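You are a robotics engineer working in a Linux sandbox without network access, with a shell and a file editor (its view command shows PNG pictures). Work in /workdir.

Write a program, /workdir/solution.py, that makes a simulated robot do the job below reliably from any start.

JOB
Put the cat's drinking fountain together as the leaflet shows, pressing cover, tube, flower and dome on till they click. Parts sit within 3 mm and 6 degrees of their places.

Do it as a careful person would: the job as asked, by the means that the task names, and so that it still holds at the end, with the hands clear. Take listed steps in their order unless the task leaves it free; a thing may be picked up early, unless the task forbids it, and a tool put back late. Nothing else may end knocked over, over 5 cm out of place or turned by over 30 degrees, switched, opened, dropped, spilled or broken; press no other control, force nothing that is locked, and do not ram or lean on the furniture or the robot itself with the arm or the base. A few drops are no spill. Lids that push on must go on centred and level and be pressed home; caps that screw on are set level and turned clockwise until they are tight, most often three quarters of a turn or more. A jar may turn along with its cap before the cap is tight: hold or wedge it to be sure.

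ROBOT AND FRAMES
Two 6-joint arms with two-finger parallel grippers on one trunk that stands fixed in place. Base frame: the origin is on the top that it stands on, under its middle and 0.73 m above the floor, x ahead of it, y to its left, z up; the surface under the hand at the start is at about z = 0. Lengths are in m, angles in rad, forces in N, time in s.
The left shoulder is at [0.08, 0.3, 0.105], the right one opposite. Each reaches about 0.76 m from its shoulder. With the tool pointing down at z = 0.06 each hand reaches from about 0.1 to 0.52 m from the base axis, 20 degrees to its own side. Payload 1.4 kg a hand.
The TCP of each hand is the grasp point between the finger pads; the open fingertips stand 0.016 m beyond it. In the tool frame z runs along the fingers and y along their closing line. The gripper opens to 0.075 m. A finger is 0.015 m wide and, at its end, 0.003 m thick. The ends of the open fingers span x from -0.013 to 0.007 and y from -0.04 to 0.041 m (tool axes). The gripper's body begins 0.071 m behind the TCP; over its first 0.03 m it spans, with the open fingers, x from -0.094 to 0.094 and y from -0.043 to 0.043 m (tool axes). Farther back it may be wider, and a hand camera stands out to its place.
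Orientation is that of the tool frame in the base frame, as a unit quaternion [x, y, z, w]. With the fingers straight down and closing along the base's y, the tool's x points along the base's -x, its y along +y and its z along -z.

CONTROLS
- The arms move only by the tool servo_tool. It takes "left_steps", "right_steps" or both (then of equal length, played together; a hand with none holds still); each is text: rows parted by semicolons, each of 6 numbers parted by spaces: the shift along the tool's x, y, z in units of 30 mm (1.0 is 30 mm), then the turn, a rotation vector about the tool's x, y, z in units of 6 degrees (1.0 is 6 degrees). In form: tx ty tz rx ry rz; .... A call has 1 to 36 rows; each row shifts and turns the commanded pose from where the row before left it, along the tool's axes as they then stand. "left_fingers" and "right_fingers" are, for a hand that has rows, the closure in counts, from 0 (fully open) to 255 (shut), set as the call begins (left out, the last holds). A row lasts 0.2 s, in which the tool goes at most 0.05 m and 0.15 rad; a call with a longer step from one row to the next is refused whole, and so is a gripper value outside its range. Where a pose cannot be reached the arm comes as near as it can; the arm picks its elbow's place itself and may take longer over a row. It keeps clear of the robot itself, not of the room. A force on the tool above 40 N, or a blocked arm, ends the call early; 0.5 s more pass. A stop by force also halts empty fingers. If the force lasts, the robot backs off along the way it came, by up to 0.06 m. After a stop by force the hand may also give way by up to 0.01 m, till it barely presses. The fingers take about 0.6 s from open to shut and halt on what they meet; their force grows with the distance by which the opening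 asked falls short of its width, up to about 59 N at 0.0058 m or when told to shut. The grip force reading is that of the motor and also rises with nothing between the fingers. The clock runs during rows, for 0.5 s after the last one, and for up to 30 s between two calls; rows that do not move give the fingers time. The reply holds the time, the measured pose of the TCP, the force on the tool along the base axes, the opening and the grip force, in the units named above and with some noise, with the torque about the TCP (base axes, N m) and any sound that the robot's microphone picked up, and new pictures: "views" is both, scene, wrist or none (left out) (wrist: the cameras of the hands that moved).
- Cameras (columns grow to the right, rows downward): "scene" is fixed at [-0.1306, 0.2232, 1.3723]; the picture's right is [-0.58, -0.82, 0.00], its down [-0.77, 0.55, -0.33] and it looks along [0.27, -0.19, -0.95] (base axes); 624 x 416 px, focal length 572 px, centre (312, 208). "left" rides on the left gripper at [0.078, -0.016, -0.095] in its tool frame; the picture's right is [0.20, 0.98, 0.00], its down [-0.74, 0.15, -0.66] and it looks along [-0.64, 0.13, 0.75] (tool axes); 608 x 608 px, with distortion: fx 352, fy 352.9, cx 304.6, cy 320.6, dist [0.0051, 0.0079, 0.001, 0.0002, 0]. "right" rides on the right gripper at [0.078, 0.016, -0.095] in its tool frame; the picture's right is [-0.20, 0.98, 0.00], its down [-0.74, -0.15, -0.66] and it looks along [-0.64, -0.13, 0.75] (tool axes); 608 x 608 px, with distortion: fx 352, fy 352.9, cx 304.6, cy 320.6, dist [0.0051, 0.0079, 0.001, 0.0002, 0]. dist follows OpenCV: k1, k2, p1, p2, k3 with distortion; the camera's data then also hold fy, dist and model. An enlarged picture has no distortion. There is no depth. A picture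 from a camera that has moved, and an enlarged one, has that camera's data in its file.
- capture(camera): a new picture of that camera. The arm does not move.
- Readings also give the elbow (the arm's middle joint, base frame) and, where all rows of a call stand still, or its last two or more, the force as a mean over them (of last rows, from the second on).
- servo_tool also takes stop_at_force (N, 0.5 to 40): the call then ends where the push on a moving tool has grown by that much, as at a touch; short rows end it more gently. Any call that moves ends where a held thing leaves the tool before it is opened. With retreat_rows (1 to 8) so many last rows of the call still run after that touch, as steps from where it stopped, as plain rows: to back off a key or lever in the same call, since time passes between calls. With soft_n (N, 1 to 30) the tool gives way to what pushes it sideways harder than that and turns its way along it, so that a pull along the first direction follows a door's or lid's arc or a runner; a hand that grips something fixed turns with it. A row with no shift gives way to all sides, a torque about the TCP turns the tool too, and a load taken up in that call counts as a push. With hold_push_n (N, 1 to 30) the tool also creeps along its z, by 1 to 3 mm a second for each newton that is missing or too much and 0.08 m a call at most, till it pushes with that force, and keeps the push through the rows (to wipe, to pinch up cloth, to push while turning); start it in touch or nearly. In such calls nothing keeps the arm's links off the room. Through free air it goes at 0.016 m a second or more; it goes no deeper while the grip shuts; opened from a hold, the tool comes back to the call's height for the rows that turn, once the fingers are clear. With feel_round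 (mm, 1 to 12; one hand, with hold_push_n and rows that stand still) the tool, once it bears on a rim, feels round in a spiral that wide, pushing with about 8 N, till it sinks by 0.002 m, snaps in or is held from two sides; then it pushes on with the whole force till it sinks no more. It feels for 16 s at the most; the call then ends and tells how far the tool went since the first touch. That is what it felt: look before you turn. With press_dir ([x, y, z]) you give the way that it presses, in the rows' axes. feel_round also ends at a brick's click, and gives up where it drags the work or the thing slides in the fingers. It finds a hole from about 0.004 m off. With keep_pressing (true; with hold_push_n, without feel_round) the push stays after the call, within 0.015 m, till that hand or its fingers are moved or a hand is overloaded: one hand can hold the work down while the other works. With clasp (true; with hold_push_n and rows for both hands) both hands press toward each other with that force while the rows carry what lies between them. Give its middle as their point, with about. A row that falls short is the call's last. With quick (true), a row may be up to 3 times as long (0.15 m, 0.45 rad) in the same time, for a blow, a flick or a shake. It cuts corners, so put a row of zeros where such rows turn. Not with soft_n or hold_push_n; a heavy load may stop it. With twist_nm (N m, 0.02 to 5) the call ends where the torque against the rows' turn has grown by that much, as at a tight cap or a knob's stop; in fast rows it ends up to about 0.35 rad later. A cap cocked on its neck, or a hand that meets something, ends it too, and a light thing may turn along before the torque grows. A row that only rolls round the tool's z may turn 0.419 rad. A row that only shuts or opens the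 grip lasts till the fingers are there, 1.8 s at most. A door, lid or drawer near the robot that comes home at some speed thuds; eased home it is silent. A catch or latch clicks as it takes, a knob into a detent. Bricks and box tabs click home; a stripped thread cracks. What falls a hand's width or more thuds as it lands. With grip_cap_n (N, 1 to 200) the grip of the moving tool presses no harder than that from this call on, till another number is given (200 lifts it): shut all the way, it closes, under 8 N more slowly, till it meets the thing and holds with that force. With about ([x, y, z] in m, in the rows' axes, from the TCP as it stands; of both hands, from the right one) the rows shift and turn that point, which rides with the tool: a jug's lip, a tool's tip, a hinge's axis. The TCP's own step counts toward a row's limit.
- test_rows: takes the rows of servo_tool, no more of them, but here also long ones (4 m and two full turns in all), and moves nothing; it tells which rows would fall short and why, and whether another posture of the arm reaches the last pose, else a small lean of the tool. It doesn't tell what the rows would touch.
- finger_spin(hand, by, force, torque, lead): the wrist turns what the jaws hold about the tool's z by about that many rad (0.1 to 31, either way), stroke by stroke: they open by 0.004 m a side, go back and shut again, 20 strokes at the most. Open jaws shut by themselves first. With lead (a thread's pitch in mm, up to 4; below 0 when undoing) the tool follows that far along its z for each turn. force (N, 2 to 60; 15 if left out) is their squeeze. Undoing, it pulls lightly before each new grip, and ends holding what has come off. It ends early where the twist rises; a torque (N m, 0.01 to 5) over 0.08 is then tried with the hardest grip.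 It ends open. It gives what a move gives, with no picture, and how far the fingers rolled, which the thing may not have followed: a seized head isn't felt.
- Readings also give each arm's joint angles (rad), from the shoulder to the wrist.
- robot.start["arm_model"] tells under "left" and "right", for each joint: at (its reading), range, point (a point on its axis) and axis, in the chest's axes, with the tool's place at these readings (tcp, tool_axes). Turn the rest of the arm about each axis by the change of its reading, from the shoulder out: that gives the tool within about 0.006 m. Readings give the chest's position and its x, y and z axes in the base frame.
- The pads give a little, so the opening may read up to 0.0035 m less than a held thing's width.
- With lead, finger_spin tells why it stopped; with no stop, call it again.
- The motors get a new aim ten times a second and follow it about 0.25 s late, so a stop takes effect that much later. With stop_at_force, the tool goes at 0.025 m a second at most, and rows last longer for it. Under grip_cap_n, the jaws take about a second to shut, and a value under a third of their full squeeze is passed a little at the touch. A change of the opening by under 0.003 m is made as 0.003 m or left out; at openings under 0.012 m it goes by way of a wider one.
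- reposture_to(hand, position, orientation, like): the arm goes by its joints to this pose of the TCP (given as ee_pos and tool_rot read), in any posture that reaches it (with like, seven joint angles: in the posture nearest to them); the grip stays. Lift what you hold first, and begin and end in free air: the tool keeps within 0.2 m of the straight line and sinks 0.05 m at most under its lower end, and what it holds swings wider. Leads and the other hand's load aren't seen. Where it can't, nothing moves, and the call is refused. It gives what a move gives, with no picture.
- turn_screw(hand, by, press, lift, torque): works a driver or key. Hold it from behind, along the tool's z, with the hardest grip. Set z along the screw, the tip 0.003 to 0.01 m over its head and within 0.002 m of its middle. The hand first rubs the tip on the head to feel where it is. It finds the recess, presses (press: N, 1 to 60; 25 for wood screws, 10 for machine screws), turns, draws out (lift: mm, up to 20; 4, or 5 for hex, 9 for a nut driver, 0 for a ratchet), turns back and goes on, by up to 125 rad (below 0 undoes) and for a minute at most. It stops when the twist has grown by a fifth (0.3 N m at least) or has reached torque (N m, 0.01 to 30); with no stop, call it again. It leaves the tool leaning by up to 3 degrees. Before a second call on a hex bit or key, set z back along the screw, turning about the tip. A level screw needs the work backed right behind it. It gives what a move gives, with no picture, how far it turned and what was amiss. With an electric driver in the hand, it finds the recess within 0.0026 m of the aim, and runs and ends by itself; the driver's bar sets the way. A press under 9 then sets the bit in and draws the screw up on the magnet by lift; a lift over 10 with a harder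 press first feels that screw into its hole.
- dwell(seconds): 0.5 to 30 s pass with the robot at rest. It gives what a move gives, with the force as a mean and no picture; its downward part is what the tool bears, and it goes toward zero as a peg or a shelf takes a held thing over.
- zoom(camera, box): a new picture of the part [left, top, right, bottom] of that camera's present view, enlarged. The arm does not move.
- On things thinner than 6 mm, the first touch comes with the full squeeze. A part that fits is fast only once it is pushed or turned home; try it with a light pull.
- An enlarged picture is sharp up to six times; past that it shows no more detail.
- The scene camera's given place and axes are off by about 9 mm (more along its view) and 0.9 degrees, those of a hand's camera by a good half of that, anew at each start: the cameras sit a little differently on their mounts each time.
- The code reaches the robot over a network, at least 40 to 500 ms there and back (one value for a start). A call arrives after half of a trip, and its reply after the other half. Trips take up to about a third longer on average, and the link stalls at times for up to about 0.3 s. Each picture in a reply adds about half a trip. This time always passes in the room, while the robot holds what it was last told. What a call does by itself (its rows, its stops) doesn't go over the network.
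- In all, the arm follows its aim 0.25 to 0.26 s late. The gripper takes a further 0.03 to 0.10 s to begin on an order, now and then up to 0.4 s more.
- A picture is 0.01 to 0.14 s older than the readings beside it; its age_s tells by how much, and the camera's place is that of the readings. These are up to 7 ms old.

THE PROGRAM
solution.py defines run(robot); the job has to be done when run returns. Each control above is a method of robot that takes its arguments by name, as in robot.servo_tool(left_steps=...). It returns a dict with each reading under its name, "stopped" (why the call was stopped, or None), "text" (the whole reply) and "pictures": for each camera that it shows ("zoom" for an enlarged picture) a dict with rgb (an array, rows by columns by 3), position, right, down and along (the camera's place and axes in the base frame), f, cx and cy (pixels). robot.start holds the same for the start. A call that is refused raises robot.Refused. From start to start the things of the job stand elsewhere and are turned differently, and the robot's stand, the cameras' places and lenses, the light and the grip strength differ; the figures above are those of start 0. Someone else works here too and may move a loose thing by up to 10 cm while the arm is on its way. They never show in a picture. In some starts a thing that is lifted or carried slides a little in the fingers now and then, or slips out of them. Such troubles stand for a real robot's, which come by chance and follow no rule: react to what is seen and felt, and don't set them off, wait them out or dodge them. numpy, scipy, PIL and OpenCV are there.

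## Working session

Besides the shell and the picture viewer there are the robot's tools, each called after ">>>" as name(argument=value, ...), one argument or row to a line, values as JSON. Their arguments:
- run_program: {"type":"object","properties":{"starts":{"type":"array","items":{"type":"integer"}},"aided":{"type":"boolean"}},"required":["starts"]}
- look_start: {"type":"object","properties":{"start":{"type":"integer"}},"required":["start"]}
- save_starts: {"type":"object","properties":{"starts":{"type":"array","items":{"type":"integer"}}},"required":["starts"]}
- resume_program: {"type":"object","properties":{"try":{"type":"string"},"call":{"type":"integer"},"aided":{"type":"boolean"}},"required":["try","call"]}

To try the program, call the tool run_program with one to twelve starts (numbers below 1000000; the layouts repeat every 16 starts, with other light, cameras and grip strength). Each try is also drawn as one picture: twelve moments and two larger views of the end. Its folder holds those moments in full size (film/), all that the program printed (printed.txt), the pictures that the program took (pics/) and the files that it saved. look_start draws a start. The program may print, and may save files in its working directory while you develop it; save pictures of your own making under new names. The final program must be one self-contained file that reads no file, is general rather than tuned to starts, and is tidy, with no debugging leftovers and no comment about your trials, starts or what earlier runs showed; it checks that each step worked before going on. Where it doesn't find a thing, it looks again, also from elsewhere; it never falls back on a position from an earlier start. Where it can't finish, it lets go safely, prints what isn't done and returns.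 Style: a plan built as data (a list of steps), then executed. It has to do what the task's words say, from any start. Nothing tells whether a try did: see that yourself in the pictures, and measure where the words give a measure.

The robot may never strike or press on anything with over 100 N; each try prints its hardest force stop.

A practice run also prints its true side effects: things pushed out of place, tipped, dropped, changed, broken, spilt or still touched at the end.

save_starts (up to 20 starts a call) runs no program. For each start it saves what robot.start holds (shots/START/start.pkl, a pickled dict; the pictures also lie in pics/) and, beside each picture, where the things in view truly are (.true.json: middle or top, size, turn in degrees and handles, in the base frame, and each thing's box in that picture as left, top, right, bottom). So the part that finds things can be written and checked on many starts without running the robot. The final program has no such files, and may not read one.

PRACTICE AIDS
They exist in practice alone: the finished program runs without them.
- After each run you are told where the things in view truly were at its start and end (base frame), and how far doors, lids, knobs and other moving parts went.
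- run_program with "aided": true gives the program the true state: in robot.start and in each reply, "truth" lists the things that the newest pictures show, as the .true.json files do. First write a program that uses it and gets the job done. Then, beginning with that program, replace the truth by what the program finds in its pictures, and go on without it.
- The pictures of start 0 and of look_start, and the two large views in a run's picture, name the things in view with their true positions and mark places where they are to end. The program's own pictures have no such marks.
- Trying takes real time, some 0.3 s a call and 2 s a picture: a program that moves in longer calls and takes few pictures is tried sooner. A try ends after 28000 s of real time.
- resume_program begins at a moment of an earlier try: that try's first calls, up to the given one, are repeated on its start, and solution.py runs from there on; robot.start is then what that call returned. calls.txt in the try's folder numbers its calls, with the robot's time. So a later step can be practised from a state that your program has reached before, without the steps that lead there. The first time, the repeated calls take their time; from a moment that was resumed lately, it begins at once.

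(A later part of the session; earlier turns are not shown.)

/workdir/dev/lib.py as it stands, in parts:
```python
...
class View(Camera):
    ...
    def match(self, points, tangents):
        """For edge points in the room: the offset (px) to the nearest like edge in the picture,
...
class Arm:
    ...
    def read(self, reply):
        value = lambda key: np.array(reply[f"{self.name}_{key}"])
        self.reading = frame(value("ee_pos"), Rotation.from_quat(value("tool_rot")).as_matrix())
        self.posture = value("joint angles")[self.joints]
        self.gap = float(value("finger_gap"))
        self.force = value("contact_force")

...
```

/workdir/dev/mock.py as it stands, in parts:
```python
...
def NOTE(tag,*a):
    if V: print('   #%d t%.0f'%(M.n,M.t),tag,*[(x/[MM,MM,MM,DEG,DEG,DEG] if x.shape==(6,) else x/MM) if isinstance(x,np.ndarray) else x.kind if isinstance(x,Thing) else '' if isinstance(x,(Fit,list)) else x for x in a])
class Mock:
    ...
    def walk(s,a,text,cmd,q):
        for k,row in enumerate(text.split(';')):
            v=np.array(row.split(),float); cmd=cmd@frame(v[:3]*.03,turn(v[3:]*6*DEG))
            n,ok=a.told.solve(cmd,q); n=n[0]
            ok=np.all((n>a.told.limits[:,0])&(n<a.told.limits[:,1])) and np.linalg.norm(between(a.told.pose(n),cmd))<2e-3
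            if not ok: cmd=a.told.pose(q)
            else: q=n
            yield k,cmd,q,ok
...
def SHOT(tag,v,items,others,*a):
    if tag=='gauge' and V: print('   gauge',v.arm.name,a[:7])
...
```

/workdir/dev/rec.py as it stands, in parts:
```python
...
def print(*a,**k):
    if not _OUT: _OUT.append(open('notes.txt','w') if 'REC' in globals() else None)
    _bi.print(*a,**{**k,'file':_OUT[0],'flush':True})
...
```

```bash
cd /workdir && cat > dev/final.py <<'EOF'
"""src/*.py without the development hooks -> the file given (default final.py)."""
import glob, re, sys, ast
text = "".join(open(f).read() for f in sorted(glob.glob("/workdir/src/*.py")))
text = re.sub(r"\n\ndef (NOTE|SHOT)\(\*a\):\n    pass\n", "", text)
text = "".join(l for l in text.splitlines(True) if not re.match(r"\s*(NOTE|SHOT)\(", l))
text = re.sub(r"\n{4,}", "\n\n\n", text)
assert "NOTE" not in text and "SHOT" not in text
tree = ast.parse(text)
out = sys.argv[1] if len(sys.argv) > 1 else "/workdir/final.py"
open(out, "w").write(text)
for n, l in enumerate(text.splitlines(), 1):
    if len(l) > 110: print("long", n, len(l), l.strip()[:60])
# unused top-level names, methods and imports
names = [n.id for n in ast.walk(tree) if isinstance(n, ast.Name) and isinstance(n.ctx, ast.Load)]
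attrs = [n.attr for n in ast.walk(tree) if isinstance(n, ast.Attribute) and isinstance(n.ctx, ast.Load)]
for node in ast.walk(tree):
    if isinstance(node, (ast.FunctionDef, ast.ClassDef)) and node.name not in names + attrs and not node.name.startswith("__"):
        print("unused def", node.name)
    if isinstance(node, (ast.Import, ast.ImportFrom)):
        for a in node.names:
            if (a.asname or a.name) not in names: print("unused import", a.name)
    if isinstance(node, ast.Attribute) and isinstance(node.ctx, ast.Store) and node.attr not in attrs:
        print("unused attr", node.attr, node.lineno)
for node in tree.body:
    if isinstance(node, ast.Assign):
        for t in ast.walk(node.targets[0]):
            if isinstance(t, ast.Name) and t.id not in names: print("unused const", t.id)
for node in ast.walk(tree):
    if isinstance(node, ast.FunctionDef):
        st = {n.id for n in ast.walk(node) if isinstance(n, ast.Name) and isinstance(n.ctx, ast.Store)} | {a.arg for a in node.args.args}
        ld = {n.id for n in ast.walk(node) if isinstance(n, ast.Name) and isinstance(n.ctx, ast.Load)}
        for s in st - ld - {"_", "self"}: print("unused local", node.name, s)
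print(len(text.splitlines()), "lines")
EOF
python dev/final.py; sed -n 1,200p dev/mock.py
```

```text
long 1120 111 feature = (self.colour @ tint if tint else self.oddness(SHAP
long 1182 118 pose = frame(rotation=turn(spin * DEG * Z) @ turn(lean * DEG
long 1403 117 fit = self.best_way(thing, guesses, views) or Fit(self.resti
long 1405 114 near = thing.last_seen is not None and np.linalg.norm((fit.p
long 1426 113 best = max(best, [places(kind, shift) for kind in BOARD_STUD
long 1692 119 self.recalibrate(views, [room.sightings(thing, views, doubt_
long 1850 112 poses = [frame(PAD + shallow * MM * Z) @ inverse(frame(place
long 1999 112 yield postures[k], Grasp(taker, hold, options[picks[k]], hol
unused def run
unused attr level 1078
2518 lines
"""kinematic stand-in for the robot: python mock.py LAYOUTS.. (env FIRST, LAST, V, SEED)"""
import pickle,glob,json,sys,os,time,traceback
exec(open('/workdir/dev/lib.py').read())
np.set_printoptions(precision=1,suppress=True,linewidth=170)
NAMES={'fountain basin':'basin','cordless pump':'pump','impeller':'impeller','impeller cover':'cover','foam ring':'foam ring','riser tube':'tube','filter dish':'dish','carbon filter':'filter','drinking plate':'plate','flower spout':'flower','flower dome':'dome'}
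class Dummy: pass
src=open('/workdir/dev/syn.py').read().split('\n',1)[1]; exec(src)
V=int(os.environ.get('V',0)); cv2.setNumThreads(1)
def NOTE(tag,*a):
    if V: print('   #%d t%.0f'%(M.n,M.t),tag,*[(x/[MM,MM,MM,DEG,DEG,DEG] if x.shape==(6,) else x/MM) if isinstance(x,np.ndarray) else x.kind if isinstance(x,Thing) else '' if isinstance(x,(Fit,list)) else x for x in a])
class Mock:
    class Refused(Exception): pass
    def __init__(s,w,seed):
        s.w=w; s.start=w.arms[0].robot.start; s.n=0; s.t=0; s.rng=np.random.default_rng(seed); s.worst=(1,'')
        s.true={t:t.pose.copy() for t in w.room.things.values()}; s.q={a:a.posture.copy() for a in w.arms}; s.cmd={a:a.reading.copy() for a in w.arms}
        s.gap={a:.075 for a in w.arms}; s.has={a:None for a in w.arms}; s.done=set(); s.step=None; s.flip=False
        for a in w.arms: a.robot=s
    def tool(s,a): return a.told.pose(s.q[a])
    def walk(s,a,text,cmd,q):
        for k,row in enumerate(text.split(';')):
            v=np.array(row.split(),float); cmd=cmd@frame(v[:3]*.03,turn(v[3:]*6*DEG))
            n,ok=a.told.solve(cmd,q); n=n[0]
            ok=np.all((n>a.told.limits[:,0])&(n<a.told.limits[:,1])) and np.linalg.norm(between(a.told.pose(n),cmd))<2e-3
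            if not ok: cmd=a.told.pose(q)
            else: q=n
            yield k,cmd,q,ok
    def test_rows(s,**kw):
        s.n+=1
        for a in s.w.arms:
            if a.name+'_steps' in kw:
                assert kw[a.name+'_steps'].count(';')<36
                for k,cmd,q,ok in s.walk(a,kw[a.name+'_steps'],s.cmd[a],s.q[a]):
                    if not ok: return dict(text='would fall short: row %d'%(k+1))
        return dict(text='every row is in reach')
    def servo_tool(s,**kw):
        s.n+=1; r=dict(stopped=None,text='',heard=None)
        for a in s.w.arms:
            if a.name+'_steps' not in kw: continue
            assert kw[a.name+'_steps'].count(';')<36
            if a.name+'_fingers' in kw:
                g=.075*(1-kw[a.name+'_fingers']/255)
                if g>s.gap[a]+.002 and s.has[a]:
                    t=s.has[a][0]; s.has[a]=None
                    if not s.has[a.other]: s.drop(t)
                elif not s.has[a] and g<s.gap[a]:
                    t,gr=s.want; P=s.true[t]
                    if min(np.linalg.norm((s.tool(a)@gr.grip-P@f)[:3,3]) for f in t.shape.flips)<.008 and s.gap[a]>gr.hold.width*MM:
                        s.has[a]=(t,inverse(s.tool(a))@P); g=max(g,gr.hold.width*MM-(.003 if g else .0005))
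                if not s.has[a] or g>0: s.gap[a]=g
            for k,cmd,q,ok in s.walk(a,kw[a.name+'_steps'],s.cmd[a],s.q[a]):
                s.t+=.2; s.cmd[a],s.q[a]=cmd,q
                if not ok: r['text']='out of reach'
                if s.has[a] and not s.has[a.other]:
                    t,G=s.has[a]; P=s.tool(a)@G; low=min((P@f for f in t.shape.flips),key=lambda p:p[2,3]); fl=s.rest(t,low)
                    if fl is not None and low[2,3]<fl:
                        if False and t not in s.done and s.near(t,low) and not(t.kind=='flower' and os.environ.get('H1') and s.true[s.w.room['tube']][2,2]<0): r['heard']='snap'; s.done.add(t)
                        H=frame(s.hp if s.near(t,low) else [*low[:2,3],fl],swing(low[:3,2],Z)@low[:3,:3]) if fl-low[2,3]>.003 and s.near(t,low) else shifted(low,Z*(fl-low[2,3]))
                        s.q[a]=a.told.solve(H@inverse(low)@s.tool(a),q)[0][0]
                    s.true[t]=s.tool(a)@G
                    if s.rng.random()<float(os.environ.get('SLIP',0)) and t not in s.done:
                        s.has[a]=None; s.gap[a]=0 if a.hold.squeeze else s.gap[a]; s.drop(t); r['stopped']='the held thing left the tool'; s.cmd[a]=s.tool(a); print('   SLIP',t.kind,s.true[t][:3,3]/MM); break
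                s.clash(a)
        s.t+=.8
        for a in s.w.arms:
            T=s.tool(a); qq=np.zeros(7); qq[a.joints]=s.q[a]
            r.update({a.name+'_ee_pos':T[:3,3],a.name+'_tool_rot':Rotation.from_matrix(T[:3,:3]).as_quat(),a.name+'_joint angles':qq,a.name+'_finger_gap':s.gap[a],a.name+'_contact_force':np.zeros(3)})
        return r
    def clash(s,a):
        T=s.tool(a); mine=s.has[a] and s.has[a][0]
        for t,P in s.true.items():
            if t is mine or np.linalg.norm(P[:3,3]-T[:3,3])>.25: continue
            d=distances(hand_blocks(round(s.gap[a]/MM)),carry(inverse(T)@P,t.shape.skin[::5]),.005).min()
            if d<s.worst[0]: s.worst=(round(d,4),t.kind,s.n)
    def near(s,t,P):
        if t is not s.w.room[s.step.part]: return False
        for h in s.homes:
            if np.linalg.norm((h-P)[:2,3])<.012: s.hp=h[:3,3]; return True
    def rest(s,t,P): return s.hp[2] if s.near(t,P) else None
    def drop(s,t):
        P=s.true[t]; f=min(t.shape.flips,key=lambda f:(P@f)[2,3]); low=P@f
        if s.near(t,low) and low[2,3]-s.hp[2]<.02: s.true[t]=frame(s.hp+Z*(0 if s.step.stays or t.kind!='flower' else .0016 if s.true[s.w.room['tube']][2,2]>0 else .0003),swing(low[:3,2],Z)@low[:3,:3])@f; return
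        lean=min(LOOKS[t.kind].leans,key=lambda l:abs(l*DEG-angle(P[:3,2],Z))); d=unit(P[:3,2]*[1,1,0]+1e-6*X)
        P=frame(P[:3,3],swing(P[:3,2],d*np.sin(lean*DEG)+Z*np.cos(lean*DEG))@P[:3,:3]); pts=carry(P,t.shape.skin)
        s.true[t]=shifted(P,Z*np.max(s.w.room.floor(pts)-pts[:,2]))
def look(self,points=None):
    M.n+=1; M.pics+=1; M.t+=.5; c=self.camera(self.tool); c.arm=self; return c
def locate(views,shape,prior,doubt,others=(),keep=4):
    c=[P@f for t,P in M.true.items() if t.shape is shape for f in shape.flips]
    P=min(c,key=lambda P:np.linalg.norm((P-prior)[:3,2:]*[.02,1]))
    if shape.fold!=1: P=frame(P[:3,3],swing(prior[:3,2],P[:3,2])@prior[:3,:3])
    n=len(views[0].visible_edges(shape,P,others)[0]); st=between(prior,P)
    if n<12 or np.linalg.norm(st[:3])>4*np.sqrt(np.trace(doubt[:3,:3])) : return Fit(prior,.1,n,doubt)
    return Fit(nudged(P,M.rng.standard_normal(6)*[1e-4,1e-4,1e-4,.001,.001,.001]),.7,n,doubt_of(.3*MM,.3*DEG,.3*DEG))
def examine(self,thing,guess,views,shift=6*MM,tilt=0,most=3): return locate(views,thing.shape,guess,doubt_of(shift,.1))
def suspects(self,thing,top,views): thing.pose=None; return [Fit(M.true[thing],.7,100,None)]
_take=Handler.take
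def take(self,thing,grasp): M.want=(thing,grasp); return _take(self,thing,grasp)
def bear(self,tool,point,force):
    self.urge(self.true.solve(tool,self.posture)[0][0]); t=self.held
    if force>17 and t not in M.done and not(t.kind=='flower' and os.environ.get('H1') and M.true[M.w.room['tube']][2,2]<0): self.clicked=True; M.done.add(t)
_install=Builder.install
def install(self,arm,step): M.step=step; M.homes=self.homes(step); return _install(self,arm,step)
Builder.install=install
_watch=Fitting.watch
def watch(self,eyes):
    r=_watch(self,eyes); d=self.arm.other.eye-self.home[:3,3]
    if self.step.wide: M.az=getattr(M,'az',[])+[(self.step.part[0],int(np.arctan2(d[1],d[0])/DEG),int(np.arcsin(unit(d)[2])/DEG),int(np.linalg.norm(d)/MM))]
    return r
Fitting.watch=watch
def SHOT(tag,v,items,others,*a):
    if tag=='gauge' and V: print('   gauge',v.arm.name,a[:7])
Handler.take=take; Arm.bear=bear
Arm.look=look; Room.examine=examine; Room.suspects=suspects; TopView.__init__=lambda *a:None
for s_ in map(int,sys.argv[1:]):
    w=synth(s_); M=Mock(w,int(os.environ.get('SEED',0))); M.pics=0; t0=time.process_time(); out=[]
    try:
        for a in w.arms: w.park(a)
        for i,step in enumerate(PLAN[:int(os.environ.get('LAST',99))]):
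            M.step=step; th=w.room[step.part]; t1=M.t; M.homes=w.homes(step)
            if i<int(os.environ.get('FIRST',0)):
                th.pose=M.true[th]=w.homes(step)[0]; th.fitted=True; M.done.add(th); continue
            if step.trial and os.environ.get('FLIP'): M.true[th]=M.true[th]@th.shape.flips[1]
            ok=w.build(step); out.append('%s %.0f'%(step.part[:4],M.t-t1)+('' if ok else ' FAIL')); M.done.add(th)
            if not ok: break
        w.finish()
    except Exception: traceback.print_exc()
    print(s_,*out,'| t%.0f n%d pics%d cpu%.0f'%(M.t,M.n,M.pics,time.process_time()-t0),M.worst,getattr(M,'az',''),flush=True)
```

```bash
cd /workdir && cat src/45_room.py src/50_space.py
```

```text
# ---------------------------------------------------------------- what stands where

@dataclass(eq=False)
class Thing:
    kind: str
    pose: np.ndarray = None         # None while it is not known, or the thing is in a hand
    fitted: bool = False            # whether it has been built into the fountain
    last_seen: np.ndarray = None    # where to start looking for it once it is lost
    top_known: bool = False         # for a thing whose ends look alike

    def __post_init__(self):
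        self.shape = SHAPES[self.kind]

    @property
    def middle(self):
        return carry(self.pose, Z * self.shape.height / 2)

    def right_way_up(self, grip):
        """The same grip; if either end may be the thing's top, it is the one nearer the hand."""
        flips = self.shape.flips[:1 if self.top_known else 2]
        return min((grip @ flip for flip in flips), key=lambda option: option[2, 2])

    def lose(self):
        self.last_seen, self.pose = self.middle, None
        self.fitted = self.top_known = False


BOARD_STUDS = {"holder": (-108 * MM, 60 * MM, BOARD_TOP), "peg": (-108 * MM, -60 * MM, BOARD_TOP)}
TRUNK = [post(47, (0, 0, 0), (0, 0, 46)), box((-39, 39), (-39, 39), (0, 96)),
         post(20, (0, 0, 90), (-140, 0, 400))]
ARM_FOOT = box((20, 104), (190, 395), (0, 12))
ARM_COLUMN = box((15, 100), (260, 340), (0, 120))       # generous, as the shoulder turns within it


@lru_cache(None)
def robot_clouds():
    column, foot = ARM_COLUMN.skin(5 * MM), ARM_FOOT.skin(5 * MM)
    return [np.vstack([column, column * [1, -1, 1]]), foot, foot * [1, -1, 1],
            np.vstack([block.skin(5 * MM) for block in TRUNK])]


class Room:
    """All that is known of the things round the robot."""

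    def __init__(self):
        self.things = {}
        for kind in *LOOKS, *BOARD_STUDS:
            for name in ("first filter", "second filter") if kind == "filter" else (kind,):
                self.things[name] = Thing(kind)
        self.board, self.basin = self.things.pop("board"), self.things["basin"]

    def __getitem__(self, name):
        return self.things[name]

    def standing(self, *without):
        return [thing for thing in self.things.values()
                if thing.pose is not None and thing not in without]

    def solids(self, *without):
        return [(thing.shape, thing.pose) for thing in self.standing(*without)]

    def clouds(self, *without):
        """Points all over each body that stands in the room."""
        return robot_clouds() + [carry(pose, shape.skin) for shape, pose in self.solids(*without)]

    def fence(self):
        """Points along the board's edge, and others that keep the hands from the furniture past
        its ends and its far side."""
        if self.board.pose is None:
            return np.zeros((0, 3))
        left = np.mgrid[0:0.25:0.01, 0.43:1, 0:0.16:0.01].reshape(3, -1).T
        right = np.mgrid[-0.23:0.25:0.01, -0.409:-0.51:-0.015, 0.083:0.14:0.01].reshape(3, -1).T
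        right[:, 1] += 0.38 * np.minimum(right[:, 0] - 0.07, 0)
        back = np.mgrid[0.24:1, -0.43:0.43:0.01, 0:0.3:0.01].reshape(3, -1).T
        edge = along(self.board.shape.lines[1], 2)[:, :3] * MM
        return carry(self.board.pose, np.vstack([left, right, back, edge]))

    def floor(self, points):
        """The height of the table or the board under each point."""
        if self.board.pose is None:
            return np.full(len(points), BOARD_TOP)
        local = np.abs(carry(inverse(self.board.pose), points)[:, :2])
        return BOARD_TOP * np.all(local < self.board.shape.corners.max(0)[:2], 1)

    def resting(self, shape, pose):
        """The poses in which a thing may rest there: level, or tipped over the board's edge."""
        skin = carry(pose, shape.skin[::7])
        high = self.floor(skin) > 0
        steps = [np.zeros(3)]
        if 0.1 < high.mean() < 0.97:
            axis = unit(np.cross(Z, skin[~high].mean(0) - skin[high].mean(0)))
            steps += [axis * share * min(30 * DEG, BOARD_TOP / shape.radius) for share in (0.5, 0.9)]
        poses, middle = [], frame(skin.mean(0))
        for step in steps:
            tipped = nudged(middle, np.r_[0, 0, 0, step]) @ inverse(middle) @ pose
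            points = carry(tipped, shape.skin[::7])
            poses.append(shifted(tipped, Z * np.max(self.floor(points) - points[:, 2])))
        return poses

    def examine(self, thing, guess, views, shift=6 * MM, tilt=4 * DEG, most=3):
        """Fits a thing near a guessed pose in up to three views; None if none shows the place."""
        shape, others = thing.shape, self.solids(thing)
        chosen = best_views(views, shape, guess, most, others)
        if not chosen:
            return None
        pivot = Z * shape.height * (0.8 if guess[2, 2] > 0.5 else 0.5)
        doubt = doubt_of([shift, shift, 3 * MM], tilt, spin_doubt(shape), guess[:3, :3], pivot)
        spins = np.arange(0, 60, 15) if shape.fold == 6 and most > 1 else [0]
        fits = [max((locate(chosen[:1], shape, guess @ frame(rotation=turn(spin * DEG * Z)), doubt, others)
                     for spin in spins), key=lambda fit: fit.support)]
        if thing.kind == "dish":
            guess = fix_spin(chosen[0], shape, fits[0].pose, others)
            fits = [refine(chosen[:1], shape, guess, guess, doubt, others)]
        for view in chosen[1:]:
            last = fits[-1]
            slack = doubt_of(2.2 * MM, 0.5 * DEG, spin_doubt(shape) / 16, last.pose[:3, :3])
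            fits.append(locate([view], shape, last.pose, last.doubt + slack, others, keep=2))
        weights, supports = [3, 2, 1][:len(fits)], [fit.support for fit in fits]
        support = min(np.average(supports, weights=weights), 0.2 + min(supports[:2]))
        return Fit(fits[-1].pose, support, np.average([fit.count for fit in fits], weights=weights),
                   fits[-1].doubt)

    def best_way(self, thing, guesses, views):
        """Of the guessed ways for a thing to lie at one place, the one that explains most edges."""
        if thing is self.board:
            return self.examine(thing, guesses[0], views, tilt=0.3 * DEG)
        shape, usual = thing.shape, LOOKS[thing.kind].leans[0] * DEG
        tilt = min(5 * DEG, 1.5 * MM / shape.radius)

        def merit(pose, fit):
            if fit is None or abs((fit.pose - pose)[2] @ [0, 0, shape.height / 2, 1]) > 7 * MM:
                return -np.inf
            odds = 1 if abs(angle(fit.pose[:3, 2], Z) - usual) < 40 * DEG else 0.7
            return (fit.support - 0.25) * fit.count * odds

        poses = [pose for guess in guesses for pose in self.resting(shape, guess)]
        if len(poses) > 9:
            poses.sort(key=lambda pose: -merit(pose, self.examine(thing, pose, views, tilt=tilt, most=1)))
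            del poses[4:]
        tried = [(pose, self.examine(thing, pose, views, tilt=tilt)) for pose in poses]
        best = max(tried, key=lambda pair: merit(*pair))
        return best[1] if merit(*best) > -np.inf else None

    def suspects(self, thing, top, views):
        """Fits at the places of the map where a thing may be, the likeliest first."""
        thing.pose, found = None, []
        taken = top.covered(self.clouds(), thing.shape.radius > 0.05)
        for score, guesses in top.candidates(thing.kind, taken, 7):
            fit = self.best_way(thing, guesses, views) or Fit(self.resting(thing.shape, guesses[0])[0], 0.2, 0, None)
            fit.support *= min(1, 0.4 + 4 * fit.count / len(thing.shape.fixed_edges))
            near = thing.last_seen is not None and np.linalg.norm((fit.pose[:3, 3] - thing.last_seen)[:2]) < 0.125
            found.append((fit.support + 0.06 * min(score, 3) + 0.12 * near, fit))
            if fit.support > 0.64:
                break
        return [fit for _, fit in sorted(found, key=lambda pair: -pair[0])]

    def find(self, thing, top, views):
        """Looks for a thing on the map; tells whether it was found."""
        for fit in self.suspects(thing, top, views)[:1]:
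            thing.pose = fit.pose if fit.support > 0.38 else None
        return thing.pose is not None

    def find_studs(self, views):
        """Finds what is fixed to the board, and by that where the board lies along its length."""
        def places(kind, shift):
            self[kind].pose = self.board.pose @ frame(BOARD_STUDS[kind] + shift * MM * Y)
            pairs = self.sightings(self[kind], views, doubt_of([3 * MM, 4 * MM, 0.3 * MM], 0.3 * DEG))[2]
            return [self[kind].pose[:3, 3], *(fit.pose[:3, 3] for _, fit in pairs)]

        best = []
        for shift in 0, 12, -12, 24, -24:
            best = max(best, [places(kind, shift) for kind in BOARD_STUDS], key=lambda pair: sum(map(len, pair)))
            if sum(map(len, best)) > 11:
                break
        for kind, found in zip(BOARD_STUDS, best):
            self[kind].pose = frame(np.median(found, 0))
        aside = carry(inverse(self.board.pose), self["peg"].pose[:3, 3]) - BOARD_STUDS["peg"]
        self.board.pose = self.board.pose @ frame(aside * Y)

    def sightings(self, thing, views, doubt):
        """A level thing's shape, its height, and its fit in each view that shows enough of it."""
        shape, others, pairs = thing.shape, self.solids(thing), []
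        points = carry(thing.pose, shape.fixed_edges[::8, :3] * MM)
        for view in views:
            if np.mean(~view.hidden(points, others)) > (0.12 if thing is self.board else 0.6):
                fit = locate([view], shape, thing.pose, doubt, others, keep=2)
                pairs += [(view, fit)] * (fit.support > 0.5)
        return shape, 0 if thing is self.board else self.floor(thing.pose[None, :3, 3])[0], pairs


# ---------------------------------------------------------------- keeping clear

def thinned(points, spacing):
    cells = np.round(points / spacing).astype(np.int64) @ [1, 1 << 16, 1 << 32]
    return points[np.unique(cells, return_index=True)[1]]


def inside(points, low, high):
    x, y, z = points.T
    return (x > low[0]) & (x < high[0]) & (y > low[1]) & (y < high[1]) & (z > low[2]) & (z < high[2])


def distances(blocks, points, limit):
    """How far each point is from the nearest of the blocks, told up to the limit."""
    found = np.full(len(points), float(limit))
    for block in blocks:
        near = inside(points, block.hull.min_bound - limit, block.hull.max_bound + limit)
        found[near] = np.minimum(found[near], block.distance(points[near]))
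    return found


class Space:
    """The free room for one arm. Its measures are the clearances from the floor and from each
    body, the arms' columns first and the other arm last, told up to ENOUGH."""
    ENOUGH = 0.022

    def __init__(self, room, arm, without=(), alone=False):
        self.room, self.arm = room, arm
        clouds = room.clouds(*without) + [room.fence()] + ([] if alone else [arm.other.cloud()])
        clouds = [thinned(cloud, 2.5 * MM) for cloud in clouds]
        self.points = np.asfortranarray(np.vstack(clouds))
        self.owners = np.repeat(1 + np.arange(len(clouds)), [len(cloud) for cloud in clouds])
        self.tree = cKDTree(self.points)
        self.other_tree = None if alone else cKDTree(clouds[-1])

    def tally(self, lowest, indices, gaps):
        least = np.full(self.owners[-1] + 1, self.ENOUGH)
        least[0] = np.min(lowest[:, 2] - self.room.floor(lowest), initial=self.ENOUGH)
        near = gaps < self.ENOUGH
        np.minimum.at(least, self.owners[indices[near]], gaps[near])
        return least

    @staticmethod
    def least(gaps):
        """The least of the clearances. The robot itself judges how near a hand may come to a column."""
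        return min(gaps[0], gaps[1] + 15 * MM, *gaps[2:])

    def for_hand(self, tool, gap):
        blocks = hand_blocks(round(gap / MM))
        corners = carry(tool, np.vstack([block.hull.points for block in blocks]))
        low, high = corners.min(0) - self.ENOUGH, corners.max(0) + self.ENOUGH
        near = np.flatnonzero(inside(self.points, low, high))
        local = carry(inverse(tool), self.points[near])
        return self.tally(corners, near, distances(blocks, local, self.ENOUGH))

    def for_points(self, points, radius=0.0):
        gaps, indices = self.tree.query(points, distance_upper_bound=self.ENOUGH + radius)
        return self.tally(points - radius * Z, indices, gaps - radius)

    def from_other_arm(self, tool):
        return self.other_tree.query(carry(tool, hand_skin(75)[::20]))[0].min()

    def for_posture(self, posture):
        """For the hand, the rest of the arm and the load, one after the other."""
        arm, tool, bones = self.arm, self.arm.true.pose(posture), self.arm.bones(posture)
        gaps = [self.for_hand(tool, arm.gap), self.for_points(bones[9:], ARM_RADIUS)]
        if self.other_tree:
            gaps[1][-1] = min(self.ENOUGH, self.other_tree.query(bones)[0].min() - ARM_RADIUS)
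        if arm.held:
            skin = arm.held.shape.skin
            gaps.append(self.for_points(carry(tool @ arm.grip, skin[::max(1, len(skin) // 700)])))
        return np.concatenate(gaps)

    def route(self, goal, onward, tries):
        """A chain of postures from where the arm is to the goal. The robot has to agree to it,
        and to the onward postures."""
        ends, refused = np.array([self.arm.posture, goal]), []
        places = self.arm.true.pose(ends)[:, :3, 3]
        gaps = np.array([self.for_posture(end) for end in ends])
        slack = np.minimum(gaps - 1.5 * MM, gaps / 2)
        if self.least(gaps[1]) < -0.5 * MM:
            raise NoWay(f"the {self.arm.name} arm has no room where it should go")

        @lru_cache(None)
        def margin(*posture):
            """How much of the wanted clearance there is; less is wanted near a cramped end."""
            apart = np.linalg.norm(places - self.arm.true.pose(np.array(posture))[:3, 3], axis=1)
            wanted = np.minimum(0.016, (slack + 0.12 * apart[:, None]).min(0))
            least = np.minimum(wanted, 0)
            return np.min((self.for_posture(np.array(posture)) - least) / (wanted - least + 1e-6))

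        def free(posture, share):
            return (all(span(posture, place) > size for place, size in refused)
                    and margin(*posture) > share)

        for _ in range(tries):
            chains = (self.chain(ends, partial(free, share=share)) for share in (1, 0.6))
            chain = next((chain for chain in chains if chain is not None), None)
            if chain is None:
                raise NoWay(f"the {self.arm.name} arm finds no free way")
            spacing = max(0.04, span(chain[:-1], chain[1:]).sum() / (33 - len(chain)))
            way = [posture for leg in zip(chain, chain[1:]) for posture in sweep(*leg, spacing)]
            obstacle = self.arm.obstacle([*way, *onward])
            if obstacle is None:
                return chain
            if obstacle >= len(way) - 1:
                break
            refused.append((way[obstacle], min(0.07, 0.8 * span(ends, way[obstacle]).min())))
        raise NoWay(f"the {self.arm.name} arm is not let through")

    def chain(self, ends, free):
        """The shortest chain of free postures between two ends, if there is one."""
        def passable(start, end):
            postures = sweep(start, end)
            return all(map(free, [*postures[-3::-5], *postures]))

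        if passable(*ends):
            return ends
        nodes, checked = np.vstack([ends, self.raised(ends)]), set()
        costs = span(nodes[:, None], nodes) + 0.06
        for _ in range(900):
            lengths, before = dijkstra(costs, indices=1, return_predecessors=True)
            if np.isinf(lengths[0]):
                break
            chain = [0]
            while chain[-1] != 1:
                chain.append(before[chain[-1]])
            for a, b in zip(chain, chain[1:]):
                if b != 1 and not free(nodes[b]):
                    costs[b], costs[:, b] = np.inf, np.inf
                    break
                if (a, b) not in checked and not passable(nodes[a], nodes[b]):
                    costs[a, b] = costs[b, a] = np.inf
                    costs[[a, b]] += 0.03       # steers the search away from here
                    costs[:, [a, b]] += 0.03
                    break
                checked.add((a, b))
            else:
                return nodes[chain]
        return None

    def raised(self, ends):
        """Postures above the two ends of a route and between them, with the tool tipped outward."""
        random, linkage = np.random.default_rng(0), self.arm.true
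        shares = np.r_[np.zeros(90), np.ones(90), random.random(60)]
        seeds = ends[0] + shares[:, None] * (ends[1] - ends[0])
        goals = []
        for tool in linkage.pose(seeds):
            rise, spread = random.uniform(0.01, 0.16), random.choice([0.15, 0.3, 0.9])
            left = unit(np.cross(Z, tool[:3, 3] - linkage.points[0]))
            up = Z if random.random() < 0.8 else -tool[:3, 2]
            shift = rise * (up + spread * random.standard_normal(3) * [1, 1, 0.3])
            goals.append(nudged(tool, np.r_[shift, -left * random.uniform(0, 4) * rise]))
        postures, reached = linkage.solve(goals, seeds)
        return postures[reached]
```

```bash
cd /workdir && cat src/40_find.py src/15_parts.py
```

```text
# ---------------------------------------------------------------- finding things

class TopView:
    """The pictures merged into one map of logarithmic colour at a given height."""
    CELL = 2 * MM
    LOW, HIGH = np.array([-0.06, -0.5]), np.array([0.64, 0.5])

    def __init__(self, views, level):
        self.level = level
        xs, ys = (np.arange(low, high, self.CELL) for low, high in zip(self.LOW, self.HIGH))
        points = np.stack(np.meshgrid(xs, ys, [level], indexing="ij"), -1).reshape(-1, 3)
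        total, weight = np.zeros((len(points), 3)), np.zeros(len(points))
        self.best = np.zeros(len(points), int)
        best_weight = np.zeros(len(points))
        for index, view in enumerate(views):
            pixels = view.project(points)
            near = np.flatnonzero(view.contains(pixels))
            rays = view.eye - points[near]
            quality = (rays[:, 2] / np.sum(rays ** 2, 1) ** 1.25) ** 5 * sample(view.free, pixels[near])
            near, quality = near[quality > 0], quality[quality > 0]
            colour = np.log(sample(cv2.blur(view.rgb, (2, 2)), pixels[near]) + 6.0)
            shared = weight[near] > 0.05 * quality
            if shared.sum() > 200:
                known = total[near[shared]] / weight[near[shared], None]
                good = np.minimum(quality, weight[near])[shared]
                colour += np.median((known - colour[shared])[good > np.median(good)], 0)
            total[near] += colour * quality[:, None]
            weight[near] += quality
            self.best[near[quality > best_weight[near]]] = index
            best_weight[near] = np.maximum(best_weight[near], quality)
        self.seen = (weight > 0).reshape(len(xs), len(ys))
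        self.colour = (total / np.maximum(weight, 1e-30)[:, None]).reshape(len(xs), len(ys), 3)

    def oddness(self, radius):
        """How much each cell stands out, leaving aside shadows and lines along the table."""
        length, odd = int(2.5 * radius / self.CELL) * 2 + 1, []
        for size in (length, 1, 1), (1, length, 1):
            apart = self.colour - median_filter(self.colour, size)
            shade = np.minimum(apart.mean(2, keepdims=True), 0)
            odd.append(np.linalg.norm(apart - 0.6 * shade, axis=2))
        return np.minimum(np.minimum(*odd), 0.5)

    def candidates(self, kind, taken, count):
        """The most likely places of a thing, away from the cells marked as taken: for each
        its score and, for every way that the thing can lie, its best pose there."""
        def total(image, mask):
            return cv2.filter2D(image, -1, mask, borderType=cv2.BORDER_CONSTANT)

        seen = self.seen * (1 - cv2.dilate(taken, np.ones((7, 7))))
        tint = LOOKS[kind].tint
        feature = (self.colour @ tint if tint else self.oddness(SHAPES[kind].radius)).astype(np.float32) * seen
        scores, (leans, poses, masks) = [], footprints(kind)
        for pair in masks:
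            cover = [total(seen, mask) + 1e-3 for mask in pair]
            means = [total(feature, mask) / share for mask, share in zip(pair, cover)]
            spread = sum(total(feature ** 2, mask) / share - mean ** 2
                         for mask, share, mean in zip(pair, cover, means))
            score = (means[0] - means[1]) / (np.sqrt(np.maximum(spread, 0) + 0.03) if tint else 0.12)
            scores.append(score * np.minimum(1, cover[0] ** 2 * 1.4) * np.minimum(1, cover[1] * 1.6))
        scores = np.array(scores)
        score = scores.max(0)
        peaks = np.argwhere((score == cv2.dilate(score, np.ones((9, 9)))) & (score > 0.25))
        found = []
        for i, j in peaks[np.argsort(-score[tuple(peaks.T)])[:count]]:
            place = [*(self.LOW + np.array([i, j]) * self.CELL), 0]
            best = [np.argmax(scores[:, i, j] + 99 * (leans == lean)) for lean in LOOKS[kind].leans]
            found.append((score[i, j], [shifted(poses[k], place) for k in best]))
        return found

    def covered(self, clouds, large):
        """The cells of the map that lie under the clouds of points or off the table."""
        cells = np.zeros(self.seen.shape, np.float32)
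        places = np.round((np.vstack(clouds)[:, :2] - self.LOW) / self.CELL).astype(int)
        cells[tuple(np.clip(places, 0, np.array(cells.shape) - 1).T)] = 1
        cells[:25], cells[:, :30], cells[:, -12:] = 1, 1, 1
        cells[-(20 if large else 65):] = 1
        return cv2.morphologyEx(cells, cv2.MORPH_CLOSE, np.ones((5, 5)))


@dataclass
class Looks:
    tint: tuple             # the mix of logarithmic red, green and blue in which it stands out
    leans: tuple = (0,)     # the angles from upright at which it can rest, the likeliest first
    support: float = 0.45   # the share of its edges that close pictures are sure to show


BRIGHT, DARK = (0, 0, 1), (0, -1, 0)
LOOKS = {
    "board": Looks((-1, 0, 1)),
    "basin": Looks((-2.5, 5, -2.5)),
    "plate": Looks(BRIGHT, support=0.62),
    "dish": Looks(BRIGHT),
    "filter": Looks((0, -1.5, 0)),
    "foam ring": Looks((-0.6, -0.6, 1.2), (0, 90), 0.7),
    "pump": Looks(DARK, (0, 90, 180), 0.48),
    "dome": Looks((0, 1, -1), (0, 180), 0.58),
    "flower": Looks((), (0, 180), 0.55),
    "tube": Looks(BRIGHT, (90, 0), 0.66),
    "cover": Looks((), (0, 90, 180), 0.6),
    "impeller": Looks((), (0, 180, 80), 0.55),
}


@lru_cache(None)
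def footprints(kind):
    """For each way that a thing can lie: its lean, its pose, and masks of its inside and of
    its surroundings."""
    shape, leans, poses, masks = SHAPES[kind], [], [], []
    for lean in LOOKS[kind].leans:
        fold = shape.fold if lean in (0, 180) else 1
        spins = np.arange(0, 360 / fold, 15) if fold and kind not in ("board", "dish") else [0]
        for spin in spins:
            pose = frame(rotation=turn(spin * DEG * Z) @ turn(lean * DEG * Y) @ turn(30 * DEG * Z * (0 < lean < 180)))
            skin = carry(pose, shape.skin)
            pose[:3, 3] = -(skin.min(0) + skin.max(0)) / 2 * [1, 1, 0] - skin.min(0) * Z
            cells = np.round(carry(pose, shape.skin)[:, :2] / TopView.CELL).astype(int)
            half = np.abs(cells).max(0) + 8
            mask = np.zeros(2 * half + 1, np.uint8)
            mask[tuple((cells + half).T)] = 1
            mask = cv2.morphologyEx(mask, cv2.MORPH_CLOSE, np.ones((3, 3)))
            apart = cv2.distanceTransform(1 - mask, cv2.DIST_L2, 3)
            inner, outer = cv2.erode(mask, np.ones((2, 2))), (apart > 1.5) & (apart < 6)
            leans.append(lean)
            poses.append(pose)
            masks.append([(part / part.sum()).astype(np.float32) for part in (inner, outer)])
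    return np.array(leans), poses, masks


def best_views(views, shape, pose, count, others=()):
    """The views that show most of a thing, and from close by."""
    points = carry(pose, shape.corners[::3])
    merits = [np.mean(~view.hidden(points, others)) ** 3 * view.f / np.linalg.norm(view.eye - pose[:3, 3])
              for view in views]
    return [views[k] for k in np.argsort(merits)[::-1][:count] if merits[k] > 0.25 * max(merits) > 0]


def spin_doubt(shape):
    return 0.0 if shape.fold == 0 else 8 * DEG


def fix_spin(view, shape, pose, others=()):
    """The pose turned about its own axis so that its edges suit the picture best."""
    if shape.fold < 2:
        return pose
    poses = [pose @ frame(rotation=turn(spin * DEG * Z)) for spin in np.arange(0, 360 / shape.fold, 2)]
    edges = [view.visible_edges(shape, option, others) for option in poses]
    return poses[int(np.argmax([np.sum(np.exp(-edge_terms(view, *seen, option)[1] ** 2 / 8))
                                if len(seen[0]) else 0 for seen, option in zip(edges, poses)]))]


def calibrate(arms, sightings):
    """Fits the errors of both arms to what they saw of things that stand level.

    sightings: for each thing its shape, the height that it stands at, and (view, fit) pairs."""
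    spreads = np.r_[np.array([0.5, 0.8, 1.4, 3.5, 1.7, 2, 0.3, 1.1]) * DEG,
                    [1.2 * MM] * 3, [1.2 * MM] * 3, [0.2 * DEG] * 3]
    views = list({view for _, _, pairs in sightings for view, _ in pairs})
    starts = [levelled(pairs[0][1].pose, level) for _, level, pairs in sightings]
    terms = []
    for index, (shape, _, pairs) in enumerate(sightings):
        for view, fit in pairs:
            doubt = fit.doubt + doubt_of(0.7 * MM, 0.2 * DEG, 0.2 * DEG if shape.fold else 10)
            terms.append((index, view, inverse(view.pose) @ fit.pose,
                          root(np.linalg.inv(doubt))))

    def unpack(values):
        errors = dict(zip(arms, values[:34].reshape(2, -1) * spreads))
        return ({arm: arm.told.bent(errors[arm]) for arm in arms},
                {arm: nudged(arm.finger_mount, errors[arm][11:]) for arm in arms})

    def misfit(values):
        linkages, mounts = unpack(values)
        cameras = {view: view.arm.corrected(view.posture, view.reading, linkages[view.arm])
                   @ mounts[view.arm] @ view.mount for view in views}
        steps = values[34:].reshape(-1, 4) * [30 * MM, 30 * MM, 0.7 * MM, 10 * DEG]
        poses = [nudged(start, np.r_[step[:3], 0, 0, step[3]]) for start, step in zip(starts, steps)]
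        return np.concatenate([values] + [weight @ between(cameras[view] @ seen, poses[index])
                                          for index, view, seen, weight in terms])

    result = least_squares(misfit, np.zeros(34 + 4 * len(sightings)), loss="soft_l1", f_scale=2,
                           max_nfev=12)
    for arm, linkage, mount in zip(arms, *(part.values() for part in unpack(result.x))):
        arm.true, arm.mount_error = linkage, mount

def spun(polygon, count, first=0.0):
    """Copies of a flat polygon, turned evenly about the origin."""
    return [np.array(polygon) @ turn(Z * (first + 2 * np.pi * k / count))[:2, :2].T
            for k in range(count)]


def bar(start, end, width):
    return [(start, -width / 2), (end, -width / 2), (end, width / 2), (start, width / 2)]


def arc(radius, least_x, count):
    return polar(radius, np.linspace(-1, 1, count) * np.arccos(least_x / radius))


PETAL = [(11, -4.9), (22, -10.45), (31, -9.4), (37, -4), (37, 4), (31, 9.4), (22, 10.45), (11, 4.9)]
FILTER_OFFSET = 37.0        # from the fountain's axis to the middle of a filter
SLOTS = [slot for k, slot in enumerate(spun(bar(30, 64.5, 2.5), 18, -60 * DEG)) if k % 9 < 7]
HALF_RING = np.vstack([arc(70.5, 3.7, 25), arc(21.8, 3.7, 13)[::-1]]) - [FILTER_OFFSET, 0]

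BOARD_TOP = 9 * MM

SHAPES = {
    "board": Shape(slabs=[(bar(-165, 165, 740), 0, 9)], fold=2),
    "holder": Shape([(5.3, 0), (13, 0), (13, 8), (6.3, 8), (5.3, 7)], faint=(0, 4)),
    "peg": Shape([(0, 0), (4.3, 0), (4.3, 12.5), (3.5, 14), (0, 14)], faint=(2,)),
    "basin": Shape([(0, 0), (89, 0), (90, 2), (90, 76), (85.8, 76), (85, 61.7), (78.7, 61.7),
                    (78, 13), (74.5, 9), (26.2, 8.5), (26.2, 14.5), (22.2, 14.5), (22.2, 8.5), (0, 8.5)],
                   faint=(2, 7, 8)),
    "pump": Shape([(0, 0), (21, 1.4), (21, 26), (12.5, 26), (12.5, 29), (10.2, 29), (10.2, 26),
                   (7.1, 26), (5.55, 24.5), (5.55, 11), (0, 11)], faint=(7, 9)),
    "impeller": Shape([(0, 0), (4.3, 0), (5.15, 0.6), (5.15, 14.1), (9, 14.1), (9, 15.65),
                       (3, 15.65), (3, 24.25), (0, 24.25)], faint=(3, 6),
                      slabs=[(vane, 15.65, 23.6) for vane in spun(bar(3, 8.95, 1.25), 6)], fold=6),
    "cover": Shape([(0, 0), (16.5, 0), (16.5, 13), (15.5, 14), (5, 14), (5, 22.5), (4, 24),
                    (2.9, 24), (0, 24)], faint=(5,)),
    "foam ring": Shape([(23, 0), (29, 0), (29, 19), (21.6, 19), (21.6, 1.4)], faint=(0,)),
    "tube": Shape([(5.5, 0), (8.1, 0), (8.1, 58), (5.5, 58)], either_end=True),
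    "dish": Shape([(9.4, 0), (74, 0), (74, 12), (83.5, 12), (83.5, 14), (73, 14), (72, 3.5),
                   (19, 3.5), (19, 25), (9.4, 25)],
                  slabs=[(wall, 3.5, 12) for wall in spun(bar(19, 72, 3), 2, 90 * DEG)],
                  marks=[np.c_[slot, np.full(4, 3.5)] for slot in SLOTS], fold=2),
    "filter": Shape(slabs=[(HALF_RING, 0, 8.6), (bar(6.1, 9.9, 24), 8.6, 20)], fold=1),
    "plate": Shape([(9.25, 7), (82, 7), (82, 0), (84, 0), (84, 7), (90, 7), (90, 10), (17, 10),
                    (17, 24), (9.25, 24)]),
    "flower": Shape([(8.3, 0), (12, 0), (12, 26), (4.95, 26), (4.95, 8), (8.3, 8)], faint=(4, 5),
                    slabs=[(petal, 8.5, 10.5) for petal in spun(PETAL, 6)], fold=6),
    "dome": Shape([(0, 0), (16, 0), (16, 8.2), (14.5, 12), (12.2, 14.5), (7.8, 16.5), (4.4, 17.6),
                   (0, 18)], faint=(3, 4, 5, 6)),
}
```

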